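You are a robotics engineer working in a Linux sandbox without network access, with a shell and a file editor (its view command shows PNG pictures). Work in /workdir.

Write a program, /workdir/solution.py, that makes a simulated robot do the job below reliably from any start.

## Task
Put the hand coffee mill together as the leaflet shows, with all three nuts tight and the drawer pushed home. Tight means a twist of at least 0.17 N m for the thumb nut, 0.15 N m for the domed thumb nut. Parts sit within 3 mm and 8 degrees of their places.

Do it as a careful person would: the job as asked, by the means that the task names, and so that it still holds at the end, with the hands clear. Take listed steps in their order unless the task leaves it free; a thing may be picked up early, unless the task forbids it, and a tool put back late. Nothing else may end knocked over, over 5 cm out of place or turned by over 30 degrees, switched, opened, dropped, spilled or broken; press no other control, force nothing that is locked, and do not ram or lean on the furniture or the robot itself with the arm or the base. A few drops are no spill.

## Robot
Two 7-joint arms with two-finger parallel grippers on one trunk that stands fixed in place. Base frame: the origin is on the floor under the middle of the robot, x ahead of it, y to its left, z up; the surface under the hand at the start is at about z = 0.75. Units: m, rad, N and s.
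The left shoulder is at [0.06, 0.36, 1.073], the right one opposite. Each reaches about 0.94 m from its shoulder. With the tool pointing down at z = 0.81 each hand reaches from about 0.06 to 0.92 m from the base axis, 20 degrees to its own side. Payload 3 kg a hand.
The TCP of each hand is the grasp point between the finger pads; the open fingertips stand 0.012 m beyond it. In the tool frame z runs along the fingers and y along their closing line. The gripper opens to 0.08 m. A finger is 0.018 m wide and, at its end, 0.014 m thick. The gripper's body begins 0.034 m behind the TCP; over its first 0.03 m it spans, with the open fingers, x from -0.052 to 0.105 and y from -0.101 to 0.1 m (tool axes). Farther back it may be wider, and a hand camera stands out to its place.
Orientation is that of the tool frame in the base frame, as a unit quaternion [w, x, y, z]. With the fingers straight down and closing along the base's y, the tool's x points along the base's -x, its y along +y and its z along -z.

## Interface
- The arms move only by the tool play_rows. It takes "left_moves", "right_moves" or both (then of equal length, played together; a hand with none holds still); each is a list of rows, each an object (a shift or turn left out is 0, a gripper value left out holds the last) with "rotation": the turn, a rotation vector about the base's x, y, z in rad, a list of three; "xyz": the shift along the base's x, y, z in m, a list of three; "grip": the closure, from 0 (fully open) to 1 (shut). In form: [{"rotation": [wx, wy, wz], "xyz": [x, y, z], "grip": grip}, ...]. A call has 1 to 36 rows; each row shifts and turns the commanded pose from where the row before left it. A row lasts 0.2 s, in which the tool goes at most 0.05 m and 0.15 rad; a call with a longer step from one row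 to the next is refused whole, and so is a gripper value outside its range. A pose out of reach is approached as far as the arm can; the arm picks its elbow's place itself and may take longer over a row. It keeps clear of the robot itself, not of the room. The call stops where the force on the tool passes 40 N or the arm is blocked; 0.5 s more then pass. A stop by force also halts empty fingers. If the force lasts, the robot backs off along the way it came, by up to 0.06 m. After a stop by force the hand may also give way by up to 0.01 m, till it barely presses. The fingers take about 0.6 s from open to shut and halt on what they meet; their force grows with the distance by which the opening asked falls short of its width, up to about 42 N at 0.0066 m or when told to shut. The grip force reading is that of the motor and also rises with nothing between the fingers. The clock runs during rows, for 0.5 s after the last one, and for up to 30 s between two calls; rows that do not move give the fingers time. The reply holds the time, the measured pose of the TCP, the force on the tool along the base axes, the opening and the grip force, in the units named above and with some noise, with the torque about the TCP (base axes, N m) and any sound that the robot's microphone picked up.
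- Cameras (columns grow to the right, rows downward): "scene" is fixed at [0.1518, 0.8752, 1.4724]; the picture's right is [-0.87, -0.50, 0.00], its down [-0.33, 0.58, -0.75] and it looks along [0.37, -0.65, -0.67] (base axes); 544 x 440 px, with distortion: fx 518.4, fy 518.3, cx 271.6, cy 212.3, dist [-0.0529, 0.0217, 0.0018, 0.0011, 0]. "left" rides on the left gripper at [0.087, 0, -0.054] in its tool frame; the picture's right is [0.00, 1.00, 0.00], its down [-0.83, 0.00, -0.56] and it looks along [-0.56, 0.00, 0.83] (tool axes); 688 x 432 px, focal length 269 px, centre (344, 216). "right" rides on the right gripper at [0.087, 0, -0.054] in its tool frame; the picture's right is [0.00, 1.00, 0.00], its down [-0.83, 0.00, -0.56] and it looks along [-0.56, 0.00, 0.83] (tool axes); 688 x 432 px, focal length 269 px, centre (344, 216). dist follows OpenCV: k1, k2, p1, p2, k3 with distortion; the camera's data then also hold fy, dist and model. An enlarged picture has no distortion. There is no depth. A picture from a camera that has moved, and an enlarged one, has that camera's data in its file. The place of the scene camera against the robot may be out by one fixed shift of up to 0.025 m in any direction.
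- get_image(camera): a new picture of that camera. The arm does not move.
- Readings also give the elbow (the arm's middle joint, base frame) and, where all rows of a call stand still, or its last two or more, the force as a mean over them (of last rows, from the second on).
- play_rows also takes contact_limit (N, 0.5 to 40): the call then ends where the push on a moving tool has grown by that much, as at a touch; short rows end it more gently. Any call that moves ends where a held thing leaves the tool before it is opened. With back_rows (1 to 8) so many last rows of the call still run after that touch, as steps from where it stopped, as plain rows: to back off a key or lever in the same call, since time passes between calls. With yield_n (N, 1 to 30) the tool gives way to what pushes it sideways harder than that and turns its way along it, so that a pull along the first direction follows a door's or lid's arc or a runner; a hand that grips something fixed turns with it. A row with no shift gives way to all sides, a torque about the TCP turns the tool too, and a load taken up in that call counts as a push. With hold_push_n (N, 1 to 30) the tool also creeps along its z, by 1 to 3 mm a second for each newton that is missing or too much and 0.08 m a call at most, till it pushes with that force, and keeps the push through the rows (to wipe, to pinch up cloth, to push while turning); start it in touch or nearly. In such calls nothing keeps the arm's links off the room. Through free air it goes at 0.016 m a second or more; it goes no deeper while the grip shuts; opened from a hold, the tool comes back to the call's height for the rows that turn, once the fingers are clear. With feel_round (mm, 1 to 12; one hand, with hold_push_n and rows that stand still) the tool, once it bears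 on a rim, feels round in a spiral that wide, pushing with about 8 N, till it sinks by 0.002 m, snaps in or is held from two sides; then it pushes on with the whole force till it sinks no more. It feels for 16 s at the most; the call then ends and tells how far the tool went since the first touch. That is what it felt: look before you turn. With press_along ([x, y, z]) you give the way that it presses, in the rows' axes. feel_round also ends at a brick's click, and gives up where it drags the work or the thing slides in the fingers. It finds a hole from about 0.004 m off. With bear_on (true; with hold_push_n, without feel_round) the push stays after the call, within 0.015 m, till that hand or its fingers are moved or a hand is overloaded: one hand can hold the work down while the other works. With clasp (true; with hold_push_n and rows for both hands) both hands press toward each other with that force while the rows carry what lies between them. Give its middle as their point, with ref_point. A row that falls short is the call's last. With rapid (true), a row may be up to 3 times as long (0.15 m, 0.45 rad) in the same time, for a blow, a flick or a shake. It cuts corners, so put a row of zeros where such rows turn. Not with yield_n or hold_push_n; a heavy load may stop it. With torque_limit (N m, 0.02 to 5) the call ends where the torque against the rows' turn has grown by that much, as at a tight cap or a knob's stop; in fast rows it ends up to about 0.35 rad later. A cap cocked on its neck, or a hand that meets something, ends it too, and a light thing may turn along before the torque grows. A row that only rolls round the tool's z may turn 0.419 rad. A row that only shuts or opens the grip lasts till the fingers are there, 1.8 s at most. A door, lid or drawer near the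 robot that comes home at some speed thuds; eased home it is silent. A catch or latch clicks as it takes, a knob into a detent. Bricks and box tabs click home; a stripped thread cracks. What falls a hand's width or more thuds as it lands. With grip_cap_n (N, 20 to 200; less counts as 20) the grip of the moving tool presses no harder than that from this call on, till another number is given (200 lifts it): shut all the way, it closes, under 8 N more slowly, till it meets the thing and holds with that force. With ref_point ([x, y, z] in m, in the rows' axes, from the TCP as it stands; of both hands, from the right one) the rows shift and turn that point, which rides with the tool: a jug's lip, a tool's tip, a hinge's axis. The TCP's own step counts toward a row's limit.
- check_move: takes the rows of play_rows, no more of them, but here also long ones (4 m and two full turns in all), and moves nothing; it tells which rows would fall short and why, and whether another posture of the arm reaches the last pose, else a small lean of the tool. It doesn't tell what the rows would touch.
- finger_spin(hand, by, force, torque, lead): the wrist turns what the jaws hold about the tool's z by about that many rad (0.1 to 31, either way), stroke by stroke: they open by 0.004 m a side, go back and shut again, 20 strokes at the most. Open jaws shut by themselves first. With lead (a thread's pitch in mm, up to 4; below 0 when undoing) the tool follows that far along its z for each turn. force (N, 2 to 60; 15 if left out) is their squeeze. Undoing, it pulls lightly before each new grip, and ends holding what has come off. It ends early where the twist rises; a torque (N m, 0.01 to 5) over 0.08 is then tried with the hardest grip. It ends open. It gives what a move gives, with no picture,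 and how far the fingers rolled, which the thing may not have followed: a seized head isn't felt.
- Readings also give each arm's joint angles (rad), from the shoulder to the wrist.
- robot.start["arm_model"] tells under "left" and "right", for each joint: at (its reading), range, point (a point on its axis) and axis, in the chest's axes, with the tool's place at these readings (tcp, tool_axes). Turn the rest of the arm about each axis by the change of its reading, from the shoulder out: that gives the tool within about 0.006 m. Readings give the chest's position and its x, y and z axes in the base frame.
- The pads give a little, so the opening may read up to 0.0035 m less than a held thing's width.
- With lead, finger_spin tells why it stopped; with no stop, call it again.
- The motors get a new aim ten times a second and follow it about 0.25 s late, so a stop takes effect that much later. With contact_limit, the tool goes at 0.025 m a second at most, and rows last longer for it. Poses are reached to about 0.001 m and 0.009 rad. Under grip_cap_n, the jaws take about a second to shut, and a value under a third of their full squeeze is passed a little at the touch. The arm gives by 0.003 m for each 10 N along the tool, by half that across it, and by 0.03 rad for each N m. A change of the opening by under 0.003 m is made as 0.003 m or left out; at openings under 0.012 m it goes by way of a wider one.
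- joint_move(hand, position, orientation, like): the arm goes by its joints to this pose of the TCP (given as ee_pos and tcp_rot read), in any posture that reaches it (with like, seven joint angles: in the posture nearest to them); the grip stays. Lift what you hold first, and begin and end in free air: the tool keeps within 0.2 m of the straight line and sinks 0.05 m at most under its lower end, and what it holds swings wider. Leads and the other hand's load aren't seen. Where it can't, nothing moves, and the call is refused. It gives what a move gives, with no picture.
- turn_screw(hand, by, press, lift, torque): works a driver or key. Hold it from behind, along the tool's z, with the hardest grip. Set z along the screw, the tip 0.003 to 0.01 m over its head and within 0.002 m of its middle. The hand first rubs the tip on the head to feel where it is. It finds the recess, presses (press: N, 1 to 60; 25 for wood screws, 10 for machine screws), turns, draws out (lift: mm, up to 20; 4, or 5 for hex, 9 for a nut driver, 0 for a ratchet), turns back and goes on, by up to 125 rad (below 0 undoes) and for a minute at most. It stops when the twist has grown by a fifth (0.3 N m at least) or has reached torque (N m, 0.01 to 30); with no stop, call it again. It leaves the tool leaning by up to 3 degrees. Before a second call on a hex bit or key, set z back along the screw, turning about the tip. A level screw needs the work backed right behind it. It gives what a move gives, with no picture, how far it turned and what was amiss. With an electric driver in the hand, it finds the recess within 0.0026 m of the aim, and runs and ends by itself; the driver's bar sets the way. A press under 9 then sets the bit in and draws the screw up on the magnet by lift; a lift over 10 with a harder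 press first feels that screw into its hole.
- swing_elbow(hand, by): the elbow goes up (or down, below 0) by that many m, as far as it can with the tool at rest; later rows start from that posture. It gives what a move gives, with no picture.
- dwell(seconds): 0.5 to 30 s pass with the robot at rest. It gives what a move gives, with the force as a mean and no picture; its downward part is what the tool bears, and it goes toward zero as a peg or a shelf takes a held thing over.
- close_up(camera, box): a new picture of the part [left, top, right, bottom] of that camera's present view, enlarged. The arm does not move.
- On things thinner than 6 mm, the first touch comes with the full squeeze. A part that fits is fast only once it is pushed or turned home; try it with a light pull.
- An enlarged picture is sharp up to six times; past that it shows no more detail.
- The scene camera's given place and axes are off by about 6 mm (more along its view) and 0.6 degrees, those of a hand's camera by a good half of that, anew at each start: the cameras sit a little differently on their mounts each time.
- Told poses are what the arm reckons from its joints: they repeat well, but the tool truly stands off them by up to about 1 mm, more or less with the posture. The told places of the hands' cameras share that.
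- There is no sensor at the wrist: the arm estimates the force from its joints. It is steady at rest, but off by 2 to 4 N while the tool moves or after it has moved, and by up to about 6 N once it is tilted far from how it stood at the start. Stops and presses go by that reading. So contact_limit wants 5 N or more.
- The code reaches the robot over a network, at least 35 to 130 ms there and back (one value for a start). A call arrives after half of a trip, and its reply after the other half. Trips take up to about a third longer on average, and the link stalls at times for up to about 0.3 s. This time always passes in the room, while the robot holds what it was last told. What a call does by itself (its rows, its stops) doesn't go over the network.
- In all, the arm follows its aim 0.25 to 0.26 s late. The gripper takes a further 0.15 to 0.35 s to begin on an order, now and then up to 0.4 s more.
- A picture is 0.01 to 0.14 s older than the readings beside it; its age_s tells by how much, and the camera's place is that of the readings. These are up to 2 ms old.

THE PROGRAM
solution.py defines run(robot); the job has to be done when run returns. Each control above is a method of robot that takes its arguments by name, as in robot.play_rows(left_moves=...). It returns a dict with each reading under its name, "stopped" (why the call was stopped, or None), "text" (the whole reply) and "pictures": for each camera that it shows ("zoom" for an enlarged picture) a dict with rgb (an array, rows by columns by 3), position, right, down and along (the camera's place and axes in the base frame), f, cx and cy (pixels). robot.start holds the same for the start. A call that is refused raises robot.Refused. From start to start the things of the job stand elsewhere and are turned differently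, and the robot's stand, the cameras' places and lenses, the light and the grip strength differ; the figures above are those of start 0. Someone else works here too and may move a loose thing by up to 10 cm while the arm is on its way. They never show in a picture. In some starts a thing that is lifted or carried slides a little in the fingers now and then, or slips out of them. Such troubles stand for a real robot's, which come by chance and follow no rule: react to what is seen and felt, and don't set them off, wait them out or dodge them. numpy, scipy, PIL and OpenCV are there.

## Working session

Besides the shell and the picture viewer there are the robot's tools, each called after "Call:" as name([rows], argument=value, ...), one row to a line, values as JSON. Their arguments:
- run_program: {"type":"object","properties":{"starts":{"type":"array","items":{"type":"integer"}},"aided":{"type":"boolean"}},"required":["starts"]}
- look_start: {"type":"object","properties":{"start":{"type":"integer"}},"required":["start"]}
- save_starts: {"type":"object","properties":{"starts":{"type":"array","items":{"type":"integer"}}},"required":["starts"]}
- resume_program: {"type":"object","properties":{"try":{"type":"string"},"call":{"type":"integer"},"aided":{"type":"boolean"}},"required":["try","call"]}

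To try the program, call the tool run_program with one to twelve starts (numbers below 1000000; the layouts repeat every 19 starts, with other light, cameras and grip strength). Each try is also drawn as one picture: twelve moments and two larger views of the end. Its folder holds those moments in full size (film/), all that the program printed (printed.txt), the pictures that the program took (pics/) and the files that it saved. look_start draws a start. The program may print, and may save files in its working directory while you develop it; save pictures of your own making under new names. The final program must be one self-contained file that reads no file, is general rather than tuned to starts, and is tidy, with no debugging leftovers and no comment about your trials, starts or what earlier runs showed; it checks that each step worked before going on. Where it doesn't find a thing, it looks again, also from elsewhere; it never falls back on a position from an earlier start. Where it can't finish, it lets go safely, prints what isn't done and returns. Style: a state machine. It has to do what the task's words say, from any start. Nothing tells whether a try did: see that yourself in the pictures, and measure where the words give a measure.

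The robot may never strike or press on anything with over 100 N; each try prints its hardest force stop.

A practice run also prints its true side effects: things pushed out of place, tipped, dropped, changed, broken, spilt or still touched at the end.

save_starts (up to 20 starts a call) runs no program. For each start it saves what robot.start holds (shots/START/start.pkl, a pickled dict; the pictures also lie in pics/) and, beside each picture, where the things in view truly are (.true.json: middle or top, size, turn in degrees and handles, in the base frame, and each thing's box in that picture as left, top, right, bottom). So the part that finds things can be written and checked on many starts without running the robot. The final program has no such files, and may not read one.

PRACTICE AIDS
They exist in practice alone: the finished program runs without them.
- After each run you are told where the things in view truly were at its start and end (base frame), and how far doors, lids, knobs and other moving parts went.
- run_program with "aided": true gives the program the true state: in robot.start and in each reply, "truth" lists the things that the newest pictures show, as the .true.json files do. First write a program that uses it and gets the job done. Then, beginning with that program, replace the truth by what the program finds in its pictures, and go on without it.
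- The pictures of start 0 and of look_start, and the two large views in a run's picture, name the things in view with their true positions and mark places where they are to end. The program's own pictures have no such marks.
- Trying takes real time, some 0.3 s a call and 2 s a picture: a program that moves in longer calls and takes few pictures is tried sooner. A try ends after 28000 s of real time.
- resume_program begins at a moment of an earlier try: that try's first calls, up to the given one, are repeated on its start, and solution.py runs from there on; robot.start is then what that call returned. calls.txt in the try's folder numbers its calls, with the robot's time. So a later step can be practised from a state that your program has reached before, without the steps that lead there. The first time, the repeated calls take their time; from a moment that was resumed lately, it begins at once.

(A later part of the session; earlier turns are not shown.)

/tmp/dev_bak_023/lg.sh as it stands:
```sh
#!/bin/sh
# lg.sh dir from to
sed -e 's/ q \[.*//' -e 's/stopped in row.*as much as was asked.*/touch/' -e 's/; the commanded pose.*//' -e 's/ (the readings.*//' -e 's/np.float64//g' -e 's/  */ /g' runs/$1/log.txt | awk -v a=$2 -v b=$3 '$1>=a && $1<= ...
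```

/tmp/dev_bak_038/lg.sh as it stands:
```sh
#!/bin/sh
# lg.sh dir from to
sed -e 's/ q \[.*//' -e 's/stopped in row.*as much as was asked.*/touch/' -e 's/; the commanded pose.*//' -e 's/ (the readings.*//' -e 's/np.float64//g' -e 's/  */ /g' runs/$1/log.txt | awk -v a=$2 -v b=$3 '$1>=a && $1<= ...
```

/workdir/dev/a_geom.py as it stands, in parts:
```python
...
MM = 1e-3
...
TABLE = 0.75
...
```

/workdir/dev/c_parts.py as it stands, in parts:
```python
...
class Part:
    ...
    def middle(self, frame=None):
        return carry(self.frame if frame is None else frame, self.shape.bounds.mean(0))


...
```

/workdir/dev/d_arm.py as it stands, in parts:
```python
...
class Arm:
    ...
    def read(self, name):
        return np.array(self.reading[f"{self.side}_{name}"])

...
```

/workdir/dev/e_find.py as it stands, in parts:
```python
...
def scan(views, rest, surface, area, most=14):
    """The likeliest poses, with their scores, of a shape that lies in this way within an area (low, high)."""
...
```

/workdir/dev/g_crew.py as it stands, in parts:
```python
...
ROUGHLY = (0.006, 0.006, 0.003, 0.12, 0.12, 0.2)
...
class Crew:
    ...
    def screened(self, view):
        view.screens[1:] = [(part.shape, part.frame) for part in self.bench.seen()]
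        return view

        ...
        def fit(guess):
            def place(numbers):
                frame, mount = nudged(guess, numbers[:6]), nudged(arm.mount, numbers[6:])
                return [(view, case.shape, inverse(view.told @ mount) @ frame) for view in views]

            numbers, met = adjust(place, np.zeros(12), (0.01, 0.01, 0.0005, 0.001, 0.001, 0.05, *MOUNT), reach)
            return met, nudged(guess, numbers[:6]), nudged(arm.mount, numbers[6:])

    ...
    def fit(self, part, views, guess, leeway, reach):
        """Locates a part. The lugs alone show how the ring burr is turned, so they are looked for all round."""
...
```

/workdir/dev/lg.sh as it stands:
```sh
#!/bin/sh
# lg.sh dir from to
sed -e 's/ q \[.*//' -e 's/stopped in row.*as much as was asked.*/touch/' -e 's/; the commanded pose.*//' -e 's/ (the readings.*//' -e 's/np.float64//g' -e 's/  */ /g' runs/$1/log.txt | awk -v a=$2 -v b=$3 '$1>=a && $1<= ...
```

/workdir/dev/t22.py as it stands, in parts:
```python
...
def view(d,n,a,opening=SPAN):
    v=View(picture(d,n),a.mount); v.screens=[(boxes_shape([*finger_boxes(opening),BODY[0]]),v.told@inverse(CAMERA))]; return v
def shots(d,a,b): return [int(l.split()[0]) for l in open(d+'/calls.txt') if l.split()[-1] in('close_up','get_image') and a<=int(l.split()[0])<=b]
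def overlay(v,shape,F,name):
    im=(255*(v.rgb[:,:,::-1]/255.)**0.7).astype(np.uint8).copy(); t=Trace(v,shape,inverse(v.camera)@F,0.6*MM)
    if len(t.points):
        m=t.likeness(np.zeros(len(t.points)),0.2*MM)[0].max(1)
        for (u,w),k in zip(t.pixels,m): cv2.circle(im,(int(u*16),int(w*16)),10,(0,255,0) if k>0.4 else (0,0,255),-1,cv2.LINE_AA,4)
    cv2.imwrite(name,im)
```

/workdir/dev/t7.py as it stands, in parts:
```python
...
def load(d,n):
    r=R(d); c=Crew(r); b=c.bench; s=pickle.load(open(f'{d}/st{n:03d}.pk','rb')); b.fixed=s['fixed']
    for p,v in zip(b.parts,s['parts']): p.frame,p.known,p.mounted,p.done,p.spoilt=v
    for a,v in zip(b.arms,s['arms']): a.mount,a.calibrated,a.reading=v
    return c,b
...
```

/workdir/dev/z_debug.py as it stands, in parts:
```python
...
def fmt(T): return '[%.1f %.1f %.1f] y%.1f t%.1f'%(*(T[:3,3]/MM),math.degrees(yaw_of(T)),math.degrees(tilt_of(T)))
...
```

```bash
cd /workdir && cat dev/c_parts.py dev/b_fit.py
```

```text
# --------------------------------------------------------------------------- the mill's parts

LID = 87                    # height of the case's top, mm
SQUARE = 100.7              # height of the middle of the square on the spindle, mm
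PITCH = 1 * MM              # of all three threads
STUD = 58.1                 # the studs stand this far out along both axes, mm
DRAWER_KNOB = np.array([0, -26.8, 19.5]) * MM       # where the drawer is pushed, in its axes


def cap(radius, foot, top, steps=6):
    """The corners of a rounded top."""
    angles = np.linspace(0, math.pi / 2, steps)[:-1]
    return [(radius * math.cos(a), foot + (top - foot) * math.sin(a)) for a in angles] + [(0, top)]


def case_shape():
    """The drawer's opening faces -y."""
    shape = Shape(2.0).box((-73.9, 73.9), (-73.9, 73.9), (75.4, LID)).circle(24.4, (0, 0, LID))
    shape.box((-73.5, 73.5), (-73.5, 73.5), (0, 12), edges=False)
    shape.box((-64, 64), (-64, 64), (12, 75.4), edges=False)
    for side in (-1, 1):
        shape.line(*[(side * x, y, LID) for x, y in ((24.5, 6.3), (33.6, 6.3), (33.6, -6.3), (24.5, -6.3))])
        shape.lathe([(2.9, LID), (2.9, 103.5), (2, 105.2), (0, 105.2)], (side * STUD, side * STUD, 0), soft=(1,))
    shape.cloud = shape.cloud[np.linalg.norm(shape.cloud[:, :2], axis=1) > 24.4 * MM]
    return shape


def opening_shape():
    """The rim of the drawer's opening in the case."""
    shape = Shape(1.5).line((-41.2, -64.2, 13), (-41.2, -64.2, 51.5), (41.2, -64.2, 51.5), (41.2, -64.2, 13))
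    return shape.box((-64, 64), (-64, 64), (12, 75.4), edges=False)


THREADED_TIP = [(2.85, 105.2), (2.85, 115.7), (1.9, 117.3), (0, 117.3)]


def spindle_shape():
    shape = Shape(0.7).lathe([(0, 0), (4, 0), (4, 13.2), (16.6, 13.2), (7.7, 37.2), (4.92, 37.2), (4.92, 96.2),
                              (0, 96.2)])
    shape.box((-3.25, 3.25), (-3.25, 3.25), (96.2, 105.2), edges=False)
    return shape.lathe(THREADED_TIP, soft=(1,))


def square_shape():
    """The spindle's upper end, about the middle of its square."""
    shape = Shape(0.3).box((-3.25, 3.25), (-3.25, 3.25), (-4.5, 4.5))
    shape.lathe([(4.92, -12), (4.92, -4.5), (0, -4.5)])
    return shape.lathe(THREADED_TIP, (0, 0, -SQUARE), soft=(1,))


def ears_shape():
    """The two lugs of the ring burr."""
    return Shape(1.0).box((22.8, 32.5), (-5, 5), (16, 20)).box((-22.8, -32.5), (-5, 5), (16, 20))


def ring_shape():
    return ears_shape().lathe([(15, 0), (22.5, 0), (23.5, 1), (23.5, 30), (22.5, 31), (18.45, 31), (12.9, 18), (15, 0)],
                              soft=(6,))


def hopper_shape():
    shape = Shape(1.2).lathe([(24.4, 0), (34.1, 0), (34.1, 3.9), (27.6, 3.9), (27.6, 9.2), (41.3, 39.9), (38.05, 39.9),
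                              (24.4, 8.4), (24.4, 0)], soft=(4, 7))
    shape.lathe([(5.4, 27), (11, 27), (11, 52.9), (10, 53.9), (5.4, 53.9), (5.4, 27)])
    for side in (-1, 1):
        shape.box((side * 32, side * 93), (-11, 11), (0, 3.5)).circle(4, (side * 82.2, 0, 3.5))
    return shape


def nut_shape():
    return Shape(0.6).lathe([(3.3, 0), (6.7, 0), (6.7, 8), (12.53, 8), (12.53, 17), (11.5, 18), (3.3, 18), (3.3, 0)])


def collar_shape():
    return Shape(0.7).lathe([(6.1, 0), (15, 0), (16, 1), (16, 7), (15, 8), (6.1, 8), (5.55, 4), (6.1, 0)], soft=(6,))


def crank_shape():
    """The hub lies at the origin, the knob along +x."""
    shape = Shape(0.8).lathe([(0, 0), (10.45, 0), (10.45, 9.4), (9.85, 10), (0, 10)])
    shape.line(*[(3.7 * x, 3.7 * y, 10) for x, y in ((1, 1), (-1, 1), (-1, -1), (1, -1), (1, 1))])
    shape.box((8.5, 91.9), (-5.6, 5.6), (4, 7.8))
    knob = [(0, 0), (5, 0), (5, 4), (6, 7.8), (6, 16.5), (9.8, 17.5), (12.85, 20.5)] + cap(12.85, 31.6, 38)
    return shape.lathe(knob, (85, 0, 0), soft=range(4, 12))


def dome_shape():
    return Shape(0.6).lathe([(0, 0), (12.53, 0), (12.53, 13.2)] + cap(12.2, 13.2, 19.5, 7), soft=range(4, 9))


def drawer_shape():
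    """The origin lies at the foot of the front's inner face, and the knob points along -y."""
    shape = Shape(2.0).box((-44.7, 44.7), (-7.6, 0), (0, 42)).box((-40, 40), (111.4, 116.2), (0, 36))
    shape.box((-35.2, 35.2), (0, 111.4), (0, 5))
    for side in (-1, 1):
        shape.box((side * 40, side * 35.2), (0, 111.4), (0, 36))
    knob = [(3.9, 0), (3.9, 7.5), (8.7, 10.4), (8.7, 17.7), (6.7, 19.2), (0, 19.2)]
    return shape.lathe(knob, (0, -7.6, 21), turn(X * math.pi / 2), soft=(2, 3))


def bottle_shape():
    """A square syrup bottle, which is no part of the mill."""
    return Shape(2.0).box((-24, 24), (-24, 24), (5, 105)).lathe([(14, 105), (14, 133), (10, 133)])


ROUND = 24                  # the symmetry of a part that looks alike all round
ACROSS, ALONG = (Y, -Y), (X, -X)

# Where the fingers may close on a part: the middle between them and the closing lines (None for any line across
# its z), in its axes; the width; how far the fingertips go past the middle; whether the part can be fitted so.
Pinch = namedtuple("Pinch", "centre closings width depth fits", defaults=(True,))


def seat(x, y, z, yaw=0.0):
    return pose(np.array([x, y, z]) * MM, yaw=yaw)


@dataclass(eq=False)
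class Part:
    """A part of the mill: what it looks like, how it is held and fitted, and what is known of it."""

    name: str
    shape: Shape
    symmetry: int                   # how many turns about its z look alike
    tint: tuple                     # see View.tint
    pinches: list
    entry: np.ndarray = None        # where the hand lets go of it, in the case's axes
    gates: tuple = ()               # how far before the entry the hand stops to take aim, mm
    way: tuple = (0, 0, 1)          # from the entry back along the way that it comes
    rest_of_way: float = 0          # how far it is then screwed or pushed on, mm
    twist: float = 0                # at which it counts as tight, N m
    reversible: bool = False
    frame: np.ndarray = None        # its pose when last seen
    known: bool = False
    mounted: bool = False
    done: bool = False
    spoilt: tuple = ()              # tool poses at which taking it has failed
    in_vain: tuple = ()             # places where it has been looked for since it was lost

    @cached_property
    def rests(self):
        ups = [up for up in stable_ups(self.shape, self.symmetry) if not (self.reversible and up[2] < -0.9)]
        return [Rest(self.shape, up, self.symmetry) for up in ups]

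    @property
    def slack(self):
        """How far short of its entry it may come to rest, as a nut does on the start of its thread."""
        return (2 + 0.3 * self.rest_of_way) * MM

    @property
    def cloud(self):
        return carry(self.frame, self.shape.cloud)

    def corners(self, margin=6 * MM):
        return carry(self.frame, list(product(*(self.shape.bounds + [[-margin], [margin]]).T)))

    def middle(self, frame=None):
        return carry(self.frame if frame is None else frame, self.shape.bounds.mean(0))


def mill_parts():
    """The parts in the order of the leaflet."""
    plate = [Pinch(48.3 * side * axis + 82 * Z, (axis, -axis), 51.3, 5) for axis in (Y, X) for side in (-1, 1)]
    walls = [Pinch((37.6 * side, y, 29), ALONG, 4.8, 7, y < 20) for y in (18, 56, 96) for side in (-1, 1)]
    nuts = [Part(f"{which} thumb nut", nut_shape(), ROUND, (0.15, -0.56), [Pinch((0, 0, 13), None, 25, 6.5)],
                 seat(side * STUD, side * STUD, 98), (11,), rest_of_way=7, twist=0.17)
            for which, side in (("first", 1), ("second", -1))]
    return [
        Part("case", case_shape(), 2, (0.35, -0.2), plate),
        Part("spindle", spindle_shape(), ROUND, (0.08, -0.06), [Pinch((0, 0, 82), None, 9.8, 6)],
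             seat(0, 0, 54), (56, 17)),
        Part("ring burr", ring_shape(), 2, (0.04, 0.0),
             [Pinch((0, 0, 26), None, 47, 3.6), *(Pinch((0, 0, z), None, 47, 5, False) for z in (14, 4))],
             seat(0, 0, 67), (111, 24)),
        Part("hopper", hopper_shape(), 2, (0.44, -1.1),
             [Pinch((0, 0, 48.5), None, 22, 6), Pinch((0, 0, 51), None, 22, 4, False),
              Pinch((0, 0, 2), ACROSS, 68.2, 4, False)], seat(0, 0, LID, math.pi / 4), (91, 60, 21)),
        *nuts,
        Part("collar", collar_shape(), ROUND, (0.77, -0.13), [Pinch((0, 0, 4), None, 32, 2.8)],
             seat(0, 0, 141), (34,), reversible=True),
        Part("crank", crank_shape(), 1, (0.07, 0.06),
             [Pinch((21, 0, 5.9), (Y,), 11.2, 4.7), Pinch((45, 0, 5.9), ACROSS, 11.2, 4.7, False),
              Pinch((85, 0, 27), None, 25.7, 6, False), Pinch((45, 0, 5.9), (Z, -Z), 3.8, 4, False)],
             seat(0, 0, 150), (33,)),
        Part("domed nut", dome_shape(), ROUND, (0.03, 0.03), [Pinch((0, 0, 6.6), None, 25, 5.2)],
             seat(0, 0, 165), (11,), rest_of_way=5, twist=0.15),
        Part("drawer", drawer_shape(), 1, (0.33, -0.27), [*walls, Pinch((0, 113.8, 29), ACROSS, 4.8, 7, False)],
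             seat(0, -118, 12.8), (86,), (0, -1, 0), 53.8),
    ]


# --------------------------------------------------------------------------- pictures and fitting

class View:
    """A picture, the place of its camera, and the things known to stand in front of it."""

    def __init__(self, picture, mount=None):
        self.rgb = picture["rgb"]
        self.f = picture["f"]
        self.centre = np.array([picture["cx"], picture["cy"]]) - 0.5
        axes = np.array([picture["right"], picture["down"], picture["along"]]).T
        self.told = pose(picture["position"], Rotation.from_matrix(axes).as_matrix())
        self.camera = self.told if mount is None else self.told @ mount
        self.screens = []
        self._reduced = {}

    def reduced(self, n):
        """The picture, its dark parts lifted, halved n times."""
        if n not in self._reduced:
            image = np.sqrt(self.rgb.astype(np.float32) / 255)
            if n:
                image = cv2.resize(image, None, fx=0.5 ** n, fy=0.5 ** n, interpolation=cv2.INTER_AREA)
            self._reduced[n] = cv2.GaussianBlur(image, (0, 0), 0.7)
        return self._reduced[n]

    def pixels(self, seen):
        """Where points that are given in the camera's axes lie in the picture."""
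        return self.centre + self.f * seen[..., :2] / np.maximum(seen[..., 2:], 1e-3)

    def project(self, points):
        return self.pixels(carry(inverse(self.camera), points))

    def inside(self, pixels, margin=3):
        size = np.array(self.rgb.shape[1::-1])
        return ((pixels > margin) & (pixels < size - 1 - margin)).all(-1)

    def shows(self, points, own=None):
        """Which of these points lie in the picture and behind none of its screens but their own."""
        shown = self.inside(self.project(points))
        for shape, frame in self.screens:
            if shape is not own:
                back = inverse(frame)
                shown[shown] = ~shape.hides(carry(back, points[shown]), carry(back, self.camera[:3, 3]))
        return shown

    @cached_property
    def unmasked(self):
        """Where the picture is not covered by the hand, which is its first screen."""
        mask = np.ones(self.rgb.shape[:2], np.uint8)
        shape, frame = self.screens[0]
        for box in shape.boxes:
            corners = carry(inverse(self.camera) @ frame, list(product(*box.T)))
            cv2.fillConvexPoly(mask, cv2.convexHull(self.pixels(corners).clip(-9999, 9999).astype(np.int32)), 0)
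        return cv2.erode(mask, np.ones((15, 15)))

    @property
    def white(self):
        """The colour of the brighter part of the picture, to measure tints against."""
        colours = self.rgb[self.unmasked > 0][::7].astype(float)
        return np.median(colours[colours.sum(1) > np.percentile(colours.sum(1), 60)], 0)

    def tint(self, shape, frame, white):
        """The logarithms of red and of blue over green on a shape; None if too little of it shows."""
        points = shape.cloud[::len(shape.cloud) // 200 + 1]
        points = carry(frame, points[~shape.hides(points, carry(inverse(frame), self.camera[:3, 3]))])
        points = points[self.shows(points, shape)]
        if len(points) < 10:
            return None
        red, green, blue = np.log((255 * np.median(self.sample(self.project(points)), 0) ** 2 + 3) / white)
        return np.array([red - green, blue - green])

    def sample(self, pixels, n=0):
        grid = ((pixels + 0.5) * 0.5 ** n - 0.5).astype(np.float32)
        flat = grid.reshape(len(grid), -1, 2)
        values = cv2.remap(self.reduced(n), flat, None, cv2.INTER_LINEAR, borderMode=cv2.BORDER_REPLICATE)
        return values.reshape(grid.shape[:-1] + (3,))


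class Trace:
    """A shape's edge points in one view, and the picture's edges that run near each of them."""

    FAINT = 0.005

    def __init__(self, view, shape, relative, reach):
        self.view = view
        points, tangents = shape.edges(inverse(relative)[:3, 3])
        ways = view.pixels(carry(relative, points + tangents * 0.1 * MM)) - view.pixels(carry(relative, points))
        size = view.f * MM / np.maximum(carry(relative, points)[:, 2], 1e-3)
        keep = view.shows(carry(view.camera @ relative, points), shape)
        keep &= np.linalg.norm(ways, axis=1) > 0.03 * size
        self.points, self.size, ways = points[keep], size[keep] / MM, unit(ways[keep])
        self.normals = ways[:, ::-1] * [1, -1]
        self.pixels = view.pixels(carry(relative, self.points))
        self.offsets, self.weights, self.grain = np.zeros((0, 1)), np.zeros((0, 1)), 1
        if len(self.points):
            self._search(ways, reach * np.median(self.size))

    def _search(self, ways, reach):
        n = int(np.clip(math.ceil(math.log2(max(reach, 1) / 12)), 0, 3))
        self.grain = 2 ** n
        span = int(reach / self.grain) + 4
        across = np.arange(-span, span + 1)[None, :, None, None] * self.normals[:, None, None]
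        along = np.arange(-2, 3)[None, None, :, None] * ways[:, None, None]
        strip = self.view.sample(self.pixels[:, None, None] + (across + along) * self.grain, n).mean(2)
        slope = np.linalg.norm(strip[:, 2:] - strip[:, :-2], axis=2) / 2
        left, mid, right = slope[:, :-2], slope[:, 1:-1], slope[:, 2:]
        peaks = np.where((mid > left) & (mid >= right), mid, 0)
        fine = 0.5 * (left - right) / np.minimum(left - 2 * mid + right, -1e-9)
        best = np.argsort(-peaks, axis=1)[:, :4]
        peaks = np.take_along_axis(peaks, best, 1)
        self.offsets = (best - span + 2 + np.take_along_axis(np.clip(fine, -1, 1), best, 1)) * self.grain
        self.weights = peaks ** 2 / (peaks ** 2 + (2 * self.FAINT) ** 2) * np.sqrt(peaks / (peaks[:, :1] + 1e-9))

    def moved(self, relative):
        return ((self.view.pixels(carry(relative, self.points)) - self.pixels) * self.normals).sum(1)

    def likeness(self, moved, width):
        """For each point and each edge near it, how well they agree; and the width used, in pixels."""
        width = np.hypot(width * self.size, 0.6 * self.grain)[:, None]
        return self.weights * np.exp(-0.5 * ((self.offsets - moved[:, None]) / width) ** 2), width[:, 0]


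def adjust(place, start, leeway, reach):
    """Finds the numbers that lay shapes best onto the edges in their views.

    place(numbers) lists (view, shape, the shape's pose in the camera's axes); leeway tells how far each
    number is expected to stray from its start. Returns the numbers and the share of edges that were met.
    """
    start, leeway = np.array(start, float), np.array(leeway, float)
    free = np.flatnonzero(leeway)
    numbers, fine = start.copy(), 0.12 * MM
    stages = [reach * 0.4 ** k for k in range(8) if reach * 0.4 ** k > 1.1 * MM] + [0.8 * MM, 0.5 * MM]
    for stage in stages:
        traces = [Trace(view, shape, relative, stage) for view, shape, relative in place(numbers)]
        slopes = []
        for i in free:
            tried = place(numbers + 1e-5 * (np.arange(len(numbers)) == i))
            slopes.append(np.concatenate([t.moved(r) for t, (_, _, r) in zip(traces, tried)]) / 1e-5)
        slopes = np.array(slopes).reshape(len(free), -1).T
        ends = np.cumsum([len(t.points) for t in traces])[:-1]
        step, pull = np.zeros(len(free)), 20 / leeway[free] ** 2
        for width in np.geomspace(0.5 * stage, max(0.2 * stage, fine), 6):
            aims, trust = [], []
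            for trace, moved in zip(traces, np.split(slopes @ step, ends)):
                likeness, pixels = trace.likeness(moved, width)
                total = likeness.sum(1)
                aims.append((likeness * trace.offsets).sum(1) / np.maximum(total, 1e-9))
                trust.append(total / (total + 0.15) / pixels ** 2)
            aims, trust = np.concatenate(aims), np.concatenate(trust)
            step = np.linalg.solve(slopes.T @ (slopes * trust[:, None]) + np.diag(pull),
                                   slopes.T @ (trust * aims) - pull * (numbers - start)[free])
        numbers[free] += step
    return numbers, support(place(numbers))


def matches(placed, width=0.2 * MM):
    """For each edge point that should be in sight, how well its picture bears it out, from 0 to 1."""
    traces = [Trace(view, shape, relative, 3 * width) for view, shape, relative in placed]
    return np.concatenate([t.likeness(np.zeros(len(t.points)), width)[0].max(1) for t in traces])


def support(placed):
    met = matches(placed)
    return met.sum() / max(len(met), 20)


def laid(shapes, views, frame):
    return [(view, shape, inverse(view.camera) @ frame) for view in views for shape in shapes]


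def locate(shapes, views, guess, leeway, reach):
    """The pose near a guess that some shapes share, and the share of their edges that the views show there.

    The leeway lists how far the guess may be out along and about the base's axes.
    """
    step, met = adjust(lambda step: laid(shapes, views, nudged(guess, step)), np.zeros(6), leeway, reach)
    return nudged(guess, step), met
```

```bash
cd /workdir && cat dev/t29.py dev/t22.py dev/t7.py dev/t32.py dev/res.sh dev/z_res.py; cat /tmp/ed.py
```

```text
exec(open('/workdir/dev/t22.py').read())
d='runs/037_start89'; c,b=load(d,int(sorted(glob.glob(d+'/st44*.pk'))[0][-6:-3])); p=b.dome
V=[c.screened(view(d,n,b.right)) for n in shots(d,427,433)][-2:]
print([fmt(v.camera) for v in V]); print([r.up.round(2) for r in p.rests])
g=pose((.8213,-.0798,.7653),turn(X*math.pi))
area=p.middle(g)[:2]+[[-.024],[.024]]
for h in (lowest(p.shape,g),TABLE):
  for r in p.rests:
    print(h,r.up.round(1),[(round(s,2),fmt(f)) for s,f in scan(V,r,h,area)], [(round(s,2),fmt(f)) for s,f in c.spot(p,V,[(r,h,area)],5)])
print(c.fit(p,V,pose((.822,-.081,.75)),ROUGHLY,8*MM))
for k,v in enumerate(V): overlay(v,p.shape,c.fit(p,V,pose((.822,-.081,.75)),ROUGHLY,8*MM)[0],'/tmp/o%d.png'%k)
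r=c.make_out(p,V,[g]); print('MAKE',fmt(r[0]),r[1])
__name__='x'
exec(open('/workdir/dev/t7.py').read())
import json,glob,re
def picture(d,n):
    C=[int(l.split()[0]) for l in open(d+'/calls.txt') if l.split()[-1] in('close_up','get_image')]; P=sorted(glob.glob(d+'/pics/*.png'),key=lambda f:int(f.split('/')[-1].split('_')[0]))[3:]
    f=P[C.index(n)]; p=json.load(open(f[:-3]+'json')); p['rgb']=cv2.imread(f)[:,:,::-1]; return p
def view(d,n,a,opening=SPAN):
    v=View(picture(d,n),a.mount); v.screens=[(boxes_shape([*finger_boxes(opening),BODY[0]]),v.told@inverse(CAMERA))]; return v
def shots(d,a,b): return [int(l.split()[0]) for l in open(d+'/calls.txt') if l.split()[-1] in('close_up','get_image') and a<=int(l.split()[0])<=b]
def overlay(v,shape,F,name):
    im=(255*(v.rgb[:,:,::-1]/255.)**0.7).astype(np.uint8).copy(); t=Trace(v,shape,inverse(v.camera)@F,0.6*MM)
    if len(t.points):
        m=t.likeness(np.zeros(len(t.points)),0.2*MM)[0].max(1)
        for (u,w),k in zip(t.pixels,m): cv2.circle(im,(int(u*16),int(w*16)),10,(0,255,0) if k>0.4 else (0,0,255),-1,cv2.LINE_AA,4)
    cv2.imwrite(name,im)
exec(open('/workdir/dev/off.py').read())
class R:
    def __init__(s,d): s.start=pickle.load(open(d+'/start.pk','rb'))
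def load(d,n):
    r=R(d); c=Crew(r); b=c.bench; s=pickle.load(open(f'{d}/st{n:03d}.pk','rb')); b.fixed=s['fixed']
    for p,v in zip(b.parts,s['parts']): p.frame,p.known,p.mounted,p.done,p.spoilt=v
    for a,v in zip(b.arms,s['arms']): a.mount,a.calibrated,a.reading=v
    return c,b
if __name__=='__main__':
    c,b=load('runs/018_start39',18); a=b.left
    print(a.limits.round(2), a.joints, fmt(a.tool), fmt(b.right.tool))
    for place,h,l in STATIONS:
        for st in (0*X,.07*X,.07*Y):
            t=stance((0,0,0),h,l); t=shifted(t,place-(t@CAMERA)[:3,3]+st)
            w=carry(t,-.207*Z); j=a.solve(t)
            print(place,st,'%.3f'%np.linalg.norm(w-a.pivots[0]),None if j is None else j.round(2))
__name__='x'; exec(open('/workdir/dev/t7.py').read())
for a in sys.argv[1:]:
    d,n=a.split(':'); c,b=load('runs/'+d,int(n)); p=next(p for p in b.parts if not p.done); t0=time.time()
    m=b.safest(lambda:b.moves(p))
    if m: t=m.hold.part.frame@m.hold.grip; print(a,p.name,'caution',b.caution,m.hold.arm.side,m.hold.part.name,fmt(m.hold.part.frame),'w%.1f h%.2f lean %.2f'%(m.hold.width/MM,heading_of(t),math.atan2(t[2,0],-t[2,2])),'fit' if m.fitting else fmt(m.goal),'%.1fs'%(time.time()-t0))
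    else: print(a,'none','%.1fs'%(time.time()-t0))
#!/bin/sh
# res.sh dir call [extra python]
cat > /workdir/dev/z_x1.py <<EE

def run(robot):
  try:
    j=resumed(robot,'$1',$2); b=j.bench; c=j.crew; j.measured=True
    global TIME_ALLOWED
    TIME_ALLOWED=_T[0]+${4:-300}; _CAP[0]=TIME_ALLOWED+200
    $3
    j.survey0=j.survey
    def first():
        j.survey=j.survey0; return State.PLAN
    j.survey=first; j.run()
  except BaseException: log(traceback.format_exc())
EE
sh /workdir/dev/build.sh "z_debug.py z_res.py z_x1.py"

class _Proxy:
    def __init__(s,robot,start): s._r=robot; s.start=start
    def __getattr__(s,n): return getattr(s._r,n)
def resumed(robot,d,n):
    d='/workdir/runs/'+d; j=_J[0]=Job(_Proxy(robot,pickle.load(open(d+'/start.pk','rb')))); j._start=j.bench.left.robot.start
    pickle.dump(j._start,open('start.pk','wb'))
    b=j.bench; s=pickle.load(open(f'{d}/st{n:03d}.pk','rb')); b.fixed=s['fixed'].astype(float); j.surveyed=True
    for p,v in zip(b.parts,s['parts']): p.frame,p.known,p.mounted,p.done,p.spoilt=v
    for a,v in zip(b.arms,s['arms']): a.mount,a.calibrated,a.reading=v
    for a in b.arms: a.play([{}])
    _T[0]=max(a.reading['t'] for a in b.arms); _C[0]=n
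    j.step=next(p for p in b.parts if not p.done)
    return j
def sub(f,a,b,n=1):
    s=open(f).read(); assert s.count(a)>=1,(f,a); assert n==0 or s.count(a)==n,(f,a,s.count(a)); open(f,'w').write(s.replace(a,b))
A,B,C,D,E,P,G,H=['/workdir/dev/'+x+'.py' for x in 'a_geom b_fit c_parts d_arm e_find f_plan g_crew h_job'.split()]
```

```bash
cd /workdir && ls runs/038_start99/*.pk | tr '\n' ' '; sh dev/lg.sh 038_start99 400 900 170 | head -90
```

```text
runs/038_start99/st051.pk runs/038_start99/st070.pk runs/038_start99/st098.pk runs/038_start99/st128.pk runs/038_start99/st168.pk runs/038_start99/st179.pk runs/038_start99/st224.pk runs/038_start99/st244.pk runs/038_start99/st268.pk runs/038_start99/st317.pk runs/038_start99/st336.pk runs/038_start99/st355.pk runs/038_start99/st374.pk runs/038_start99/st379.pk runs/038_start99/st383.pk runs/038_start99/st387.pk runs/038_start99/start.pk runs/038_start99/tour.pk  416.3 c236 spot first thumb nut 0.15 [810.2 124.0 749.6] y0.0 t0.0 | 0.14 [826.5 102.9 753.2] y87.7 t53.7 | 0.12 [814.6 114.4 754.5] y-157.5 t53.7 tint [[0.13, -0.48], [
 416.3 c236 spot first thumb nut 0.11 [635.2 273.8 866.7] y141.2 t95.5 | 0.11 [708.8 275.5 879.7] y83.1 t59.5 | 0.11 [732.7 312.9 844.9] y89.9 t57.6 tint [[0.26, -0.48], 
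 435.0 c240 spot first thumb nut 0.13 [810.3 125.4 750.1] y0.0 t0.0 | 0.05 [800.0 127.8 761.8] y81.0 t90.0 | 0.05 [811.3 125.9 768.5] y-180.0 t180.0 tint [[0.21, -0.71], 
 435.0 c240 make_out d054 first thumb nut met 0.36 [826.5 102.9 753.2] y87.7 t53.7 -> [815.1 127.7 750.1] y1.8 t24.0
 442.6 c244 spot first thumb nut 0.13 [810.3 125.8 749.9] y-0.0 t0.0 | 0.06 [810.4 126.1 767.3] y-180.0 t180.0 | 0.05 [822.1 132.4 762.9] y-61.6 t90.0 tint [[0.2, -0.85],
 442.6 c244 make_out d055 first thumb nut met 0.35 [810.2 124.0 749.6] y0.0 t0.0 -> [816.4 126.7 766.4] y-166.3 t177.4
 442.6 c244 SETBACK the first thumb nut is nowhere to be seen
 442.6 c244 RECOVER first thumb nut
 442.6 c244 PLAN first thumb nut
 442.6 c244 FIND first thumb nut
 465.6 c256 spot first thumb nut 0.21 [810.6 124.2 751.1] y0.0 t0.0 | 0.18 [819.9 120.7 755.9] y-113.7 t53.7 | 0.16 [826.5 101.2 752.7] y89.5 t53.8 tint [[0.14, -0.49], [
 465.6 c256 spot first thumb nut 0.14 [683.9 255.7 868.8] y-39.5 t98.7 | 0.13 [708.9 332.0 847.9] y-174.1 t95.0 | 0.12 [708.8 331.3 865.1] y177.4 t87.7 tint [[0.51, -1.24
 485.5 c260 spot first thumb nut 0.03 [666.9 245.4 870.1] y-179.9 t175.6 tint [[0.41, -0.54]]
 485.5 c260 make_out d056 first thumb nut met 0.45 [683.9 255.7 868.8] y-39.5 t98.7 -> [662.3 251.0 866.7] y-180.0 t151.4
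 493.5 c264 spot first thumb nut 0.03 [686.1 362.7 836.8] y-0.9 t14.4 | 0.03 [690.5 364.5 853.4] y180.0 t179.2 | 0.02 [698.6 368.4 843.5] y-68.1 t81.0 tint [[0.16, -0.21]
 493.5 c264 make_out d057 first thumb nut met 0.26 [708.9 332.0 847.9] y-174.1 t95.0 -> [702.9 345.5 841.5] y-5.4 t28.1
 503.0 c268 spot first thumb nut 0.07 [472.8 598.9 762.3] y-79.1 t99.7 | 0.06 [457.6 553.5 754.6] y92.9 t59.2 | 0.03 [466.1 602.0 753.1] y-0.2 t7.0 tint [[0.33, -0.32], [
 503.0 c268 make_out d058 first thumb nut met 0.23 [482.7 577.6 755.4] y-89.8 t53.8 -> [468.1 605.6 753.1] y-5.0 t17.6
 503.0 c268 SETBACK the first thumb nut is nowhere to be seen
 503.0 c268 RECOVER first thumb nut
 503.0 c268 PLAN first thumb nut
 503.0 c268 SURVEY first thumb nut
 530.7 c288 call swing_elbow 1.0s None 
 545.4 c305 spot case 0.22 [659.7 263.4 749.6] y173.6 t0.1 | 0.08 [655.7 226.8 749.7] y83.7 t0.0 | 0.07 [661.8 279.8 749.0] y83.2 t0.0 tint [[0.42, -0.25], [0.39, -0.16]]
 545.4 c305 orient [659.7 263.4 749.6] y-6.4 t0.0 tops [0.45, 0.4] fronts [78, -29, -16, -11]
 571.4 c313 calib left [ 3.48 -2.69 -14.74] [ 0.001 -0.0072 0.002 ] met 0.56 [659.7 263.4 749.9] y-6.4 t0.0
 571.4 c313 orient [659.7 263.4 749.9] y-6.4 t0.0 tops [0.56, 0.49] fronts [86, -8, -17, -20]
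 571.4 c313 spot first thumb nut 0.17 [810.4 124.2 751.3] y-0.0 t0.0 | 0.06 [717.1 399.3 749.3] y-0.0 t0.0 | 0.04 [839.0 398.0 749.0] y0.0 t0.0 tint [[0.1, -0.45], [0.13,
 571.4 c313 spot bottle 0.29 [558.7 -244.6 744.8] y4.4 t0.0 | 0.27 [627.8 -168.1 746.3] y6.3 t0.1 | 0.27 [718.7 -248.0 745.9] y-4.2 t0.1 | 0.06 [627.0 -158.6 745.8] y5.1 
 571.4 c313 spot first thumb nut 0.17 [810.4 124.2 751.3] y-0.0 t0.0 | 0.06 [717.1 399.3 749.3] y-0.0 t0.0 | 0.04 [839.0 398.0 749.0] y0.0 t0.0 tint [[0.1, -0.45], [0.13,
 590.9 c317 spot first thumb nut 0.46 [808.7 134.4 754.6] y8.7 t48.9 | 0.11 [812.1 126.7 749.9] y-0.4 t8.0 | 0.10 [815.9 127.8 767.0] y-180.0 t179.1 tint [[0.22, -0.71], 
 590.9 c317 make_out d059 first thumb nut met 0.67 [810.4 124.2 751.3] y-0.0 t0.0 -> [808.7 134.4 754.6] y8.7 t48.9
 590.9 c317 PLAN first thumb nut
 590.9 c317 move left second thumb nut at [724.1 97.6 749.7] y0.0 t0.0 h-0.8>-0.8 lean -0.00>-0.00 to [440.0 380.0 750.0] y0.0 t0.0 cpu 4.9
 590.9 c317 GRASP first thumb nut
 598.9 c319 fit d060 match second met 0.78 d [-0.1 0.3 1.5] [-0. -0. -0.] rel [82.2 -157.3 1.3] y6.4 t0.0
 601.3 c321 feel short -0.3 F [0.5, 0.6, 0.4] side [ 0.2 -0.5 -0.2]
 604.7 c325 grip 23.7 32.7
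 605.8 c327 fit d061 match second met 0.75 d [0. 0.3 0.3] [-0.1 0.2 0. ] rel [82.1 -157.3 21.9] y6.4 t0.2
 605.8 c327 CARRY first thumb nut
 610.3 c328 SET_DOWN first thumb nut
 610.3 c329 fit d062 match second met 0.80 d [ 0.1 0.7 -0.2] [ 0.2 0.1 -0. ] [439.6 379.5 763.8] y-0.0 t0.2
 614.2 c333 feel short 2.3 F [-0.7, -0.4, 0.7] side [-0.4 0.2 2.3]
 615.3 c334 grip 33.6 0.1
 616.5 c336 fit d063 match second met 0.79 d [ 0.2 -0.8 1.2] [-0. -0. -0.] [439.1 379.6 751.2] y0.0 t0.0
 616.5 c336 PLAN first thumb nut
 616.5 c336 move left crank at [626.7 32.5 749.4] y98.8 t0.1 h-1.4>-1.4 lean -0.00>-0.00 to [566.7 476.7 750.0] y98.8 t0.0 cpu 5.7
 616.5 c336 GRASP first thumb nut
 626.1 c338 fit d064 match crank met 0.64 d [ 0.3 -0.4 0.8] [-0.1 0. 0.2] [627.0 32.1 750.2] y99.0 t0.1
 628.5 c340 feel short -0.9 F [-0.2, -1.2, -1.0] side [-0.8 0.1 -0.9]
 631.7 c344 grip 10.9 31.8
 632.6 c346 fit d065 match crank met 0.64 d [-0.8 0.5 0.3] [ 0.3 -0.1 -0.2] [626.7 32.5 770.9] y98.8 t0.2
 632.6 c346 CARRY first thumb nut
 637.6 c347 SET_DOWN first thumb nut
 637.6 c348 fit d066 match crank met 0.67 d [-0.2 -0.1 0. ] [-0.1 0.6 0. ] [567.6 476.7 763.8] y99.2 t0.5
 640.9 c352 feel short 1.8 F [-2.0, 0.6, 3.2] side [0. 0.2 1.8]
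 642.5 c353 grip 19.8 0.2
 643.6 c355 fit d067 match crank met 0.60 d [ 0.2 -0.1 0.2] [-0.1 -0. 0.1] [567.0 477.3 750.2] y98.7 t0.1
 643.6 c355 fit d068 match crank met 0.62 d [ 0.3 -0.4 0.1] [-0.4 -0.2 0.1] [567.1 477.1 750.1] y98.7 t0.4
 643.6 c355 PLAN first thumb nut
 643.6 c355 move left collar at [528.6 220.2 749.2] y0.0 t0.0 h-0.3>-0.8 lean -0.30>-0.30 to [380.0 540.0 750.0] y-30.0 t0.0 cpu 5.5
 643.6 c355 GRASP first thumb nut
 652.7 c357 fit d069 match collar met 0.86 d [-0.5 -0.2 1.7] [-0. -0. -0.] rel [-126.0 -57.7 0.9] y6.3 t0.1
 655.1 c359 feel short -0.4 F [-0.5, 0.1, -0.3] side [-0.2 0.3 -0.4]
 659.1 c363 grip 30.4 31.8
 660.1 c365 fit d070 match collar met 0.80 d [-0.6 -0.2 0.7] [ 0.1 -0. -0. ] rel [-126.6 -57.5 21.2] y6.3 t0.1
 660.1 c365 CARRY first thumb nut
 663.4 c366 SET_DOWN first thumb nut
 663.4 c367 fit d071 match collar met 0.85 d [ 0.1 -0.3 -0.2] [-0. 0.1 0. ] [380.2 539.2 764.0] y-29.7 t0.1
 667.1 c371 feel short 1.8 F [-0.1, -0.5, -1.1] side [-0.4 -0.1 1.8]
 668.3 c372 grip 40.6 0.0
 669.4 c374 fit d072 match collar met 0.88 d [ 0.1 -0.3 0.9] [-0. 0. -0.] [379.3 539.7 750.9] y-30.1 t0.0
 669.4 c374 PLAN first thumb nut
 669.4 c374 SETBACK no hand can get at it
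 669.4 c374 RECOVER first thumb nut
 669.4 c374 PLAN first thumb nut
 669.4 c374 FIND first thumb nut
 684.7 c378 call swing_elbow 1.0s None 
 684.7 c379 spot first thumb nut 0.30 [808.4 135.0 754.9] y10.1 t53.7 | 0.13 [810.0 125.6 749.8] y-0.0 t0.0 | 0.12 [821.9 125.9 762.0] y-86.7 t90.0 tint [[0.27, -0.84], [
 684.7 c379 make_out d073 first thumb nut met 0.63 [808.7 134.4 754.6] y8.7 t48.9 -> [807.6 134.0 755.2] y8.7 t49.2
 684.7 c379 PLAN first thumb nut
 684.7 c379 SHOVE first thumb nut
 684.7 c379 SETBACK no hand can get at it as it lay
 684.7 c379 RECOVER first thumb nut
 684.7 c379 PLAN first thumb nut
 684.7 c379 FIND first thumb nut
 701.4 c383 spot first thumb nut 0.10 [809.9 125.5 766.8] y180.0 t176.3 | 0.08 [817.8 131.5 753.3] y-53.2 t44.3 | 0.08 [812.4 126.3 748.5] y-0.3 t8.1 tint [[0.22, -0.81],
 701.4 c383 make_out d074 first thumb nut met 0.69 [807.6 134.0 755.2] y8.7 t49.2 -> [808.5 134.2 755.2] y8.8 t48.9
 701.4 c383 PLAN first thumb nut
 701.4 c383 SHOVE first thumb nut
```

```bash
cd /workdir && cat > dev/t33.py <<'E'
exec(open('/workdir/dev/t22.py').read())
d='runs/038_start99'; c,b=load(d,244); p=b.nuts[0]
T=load(d,317)[1].nuts[0].frame
print(fmt(T),[r.up.round(2) for r in p.rests],[len(r.yaws) for r in p.rests])
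for k,(a0,a1) in enumerate([(197,200),(237,240),(241,244),(380,383)]):
    V=[c.screened(view(d,n,b.left)) for n in shots(d,a0,a1)][-2:]
    print(a0,[fmt(v.camera) for v in V])
    area=p.middle(T)[:2]+[[-.023],[.023]]
    t0=time.time()
    for r in p.rests:
        print('  ',r.up.round(1),[(round(s,2),fmt(f)) for s,f in scan(V,r,TABLE,area)])
    f,m=c.fit(p,V,T,ROUGHLY,8*MM); print('  true fit',fmt(f),round(m,2),time.time()-t0)
    for j,v in enumerate(V): overlay(v,p.shape,f,'/tmp/o%d%d.png'%(k,j))
E
OMP_NUM_THREADS=1 python3 dev/t33.py; python3 dev/mont.py /tmp/m1.png 4 0.5 /tmp/o00.png /tmp/o01.png /tmp/o10.png /tmp/o11.png /tmp/o20.png /tmp/o21.png /tmp/o30.png /tmp/o31.png; cat dev/mont.py; cat dev/t30.py
```

```text
[808.7 134.4 754.6] yaw 8.7 tilt 48.88 [array([0., 0., 1.]), array([ 0., -0., -1.]), array([0.  , 0.81, 0.59]), array([-0.76,  0.65,  0.  ])] [1, 1, 13, 13]
197 ['[685.7 74.8 951.1] yaw 112.1 tilt 145.89', '[753.2 285.6 1008.5] yaw 20.4 tilt 145.67']
   [0. 0. 1.] [(0.53, '[807.0 124.7 750.0] yaw 0.0 tilt 0.00')]
   [ 0. -0. -1.] [(0.45, '[809.0 126.7 768.0] yaw 180.0 tilt 180.00')]
   [0.  0.8 0.6] [(0.52, '[821.6 127.7 755.3] yaw -83.1 tilt 53.73')]
   [-0.8  0.7  0. ] [(0.41, '[819.2 131.8 762.4] yaw -61.7 tilt 90.00')]
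  true fit [808.6 134.3 754.7] yaw 8.7 tilt 48.93 0.7 0.14267396926879883
237 ['[707.9 54.2 950.4] yaw 111.9 tilt 145.84', '[717.8 233.1 1007.8] yaw 42.0 tilt 145.57']
   [0. 0. 1.] [(0.52, '[809.0 124.7 750.0] yaw 0.0 tilt 0.00')]
   [ 0. -0. -1.] [(0.41, '[809.0 122.7 768.0] yaw 180.0 tilt 180.00')]
   [0.  0.8 0.6] [(0.56, '[811.0 135.4 755.3] yaw -0.0 tilt 53.73')]
   [-0.8  0.7  0. ] [(0.41, '[806.7 116.1 762.4] yaw 159.9 tilt 90.00')]
  true fit [808.5 134.0 754.7] yaw 8.6 tilt 48.95 0.7 0.10256791114807129
241 ['[684.2 75.1 950.0] yaw 112.3 tilt 146.01', '[750.9 288.2 1008.8] yaw 20.4 tilt 145.75']
   [0. 0. 1.] [(0.5, '[807.0 124.7 750.0] yaw 0.0 tilt 0.00')]
   [ 0. -0. -1.] [(0.44, '[807.0 126.7 768.0] yaw 180.0 tilt 180.00')]
   [0.  0.8 0.6] [(0.54, '[811.0 135.4 755.3] yaw -0.0 tilt 53.73')]
   [-0.8  0.7  0. ] [(0.41, '[823.2 131.8 762.4] yaw -61.7 tilt 90.00')]
  true fit [808.8 134.2 754.1] yaw 8.7 tilt 48.87 0.66 0.09783530235290527
380 ['[683.2 78.4 953.2] yaw 112.5 tilt 145.77', '[749.2 291.0 1011.2] yaw 20.6 tilt 145.89']
   [0. 0. 1.] [(0.51, '[807.0 124.7 750.0] yaw 0.0 tilt 0.00')]
   [ 0. -0. -1.] [(0.44, '[805.0 126.7 768.0] yaw 180.0 tilt 180.00')]
   [0.  0.8 0.6] [(0.51, '[811.0 135.4 755.3] yaw -0.0 tilt 53.73')]
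   [-0.8  0.7  0. ] [(0.39, '[823.2 131.8 762.4] yaw -61.7 tilt 90.00')]
  true fit [808.5 134.1 754.8] yaw 8.7 tilt 48.93 0.69 0.10049962997436523
import sys,cv2,numpy as np,os,glob
out=sys.argv[1]; cols=int(sys.argv[2]); sc=float(sys.argv[3]); fs=[]
for a in sys.argv[4:]: fs+=sorted(glob.glob(a))
ims=[]
for f in fs:
    im=cv2.imread(f); im=(255*(im/255.)**0.7).astype(np.uint8)
    k=min(688*sc/im.shape[1],432*sc/im.shape[0])
    im=cv2.resize(im,None,fx=k,fy=k,interpolation=cv2.INTER_AREA)
    c=np.zeros((int(432*sc)+1,int(688*sc)+1,3),np.uint8); c[:im.shape[0],:im.shape[1]]=im
    lab=f.split('/'); lab=(lab[1][:12]+' ' if len(lab)>2 else '')+lab[-1][:-4]
    cv2.putText(c,lab,(3,14),0,0.45,(0,255,255),1); ims.append(c)
while len(ims)%cols: ims.append(ims[0]*0)
cv2.imwrite(out,np.vstack([np.hstack(ims[i:i+cols]) for i in range(0,len(ims),cols)]))
import glob,re,sys
for d in sorted(glob.glob('runs/0[2-9]*_start*')):
    n=int(d[5:8])
    if n<int(sys.argv[1]) or 32<=n<=36: continue
    try: L=open(d+'/log.txt').read().split('\n')
    except: continue
    st=mv=''
    for i,l in enumerate(L):
        m=re.match(r' *[\d.]+ c\d+ ([A-Z_]+) ',l)
        if m: st=m[1]
        if '  move ' in l: mv=re.search(r'move \w+ (.*?) at',l)[1]
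        if 'SETBACK' in l and ('slipped' in l or 'slide' in l or 'sit in the fingers' in l or 'turned in' in l):
            tr=re.search(r'now \[(.*?)\]',L[i-1]); out=''
            for k in L[i+1:]:
                if '  move ' in k and mv in k: out=re.search(r'at (.*? t[\d.]+)',k)[1]+' after %.0fs'%(float(k.split()[0])-float(l.split()[0])); break
            print(d[5:],st,mv,'|',l.split('SETBACK')[1][-22:],'| z',tr[1].split()[2] if tr else '-','->',out)
```

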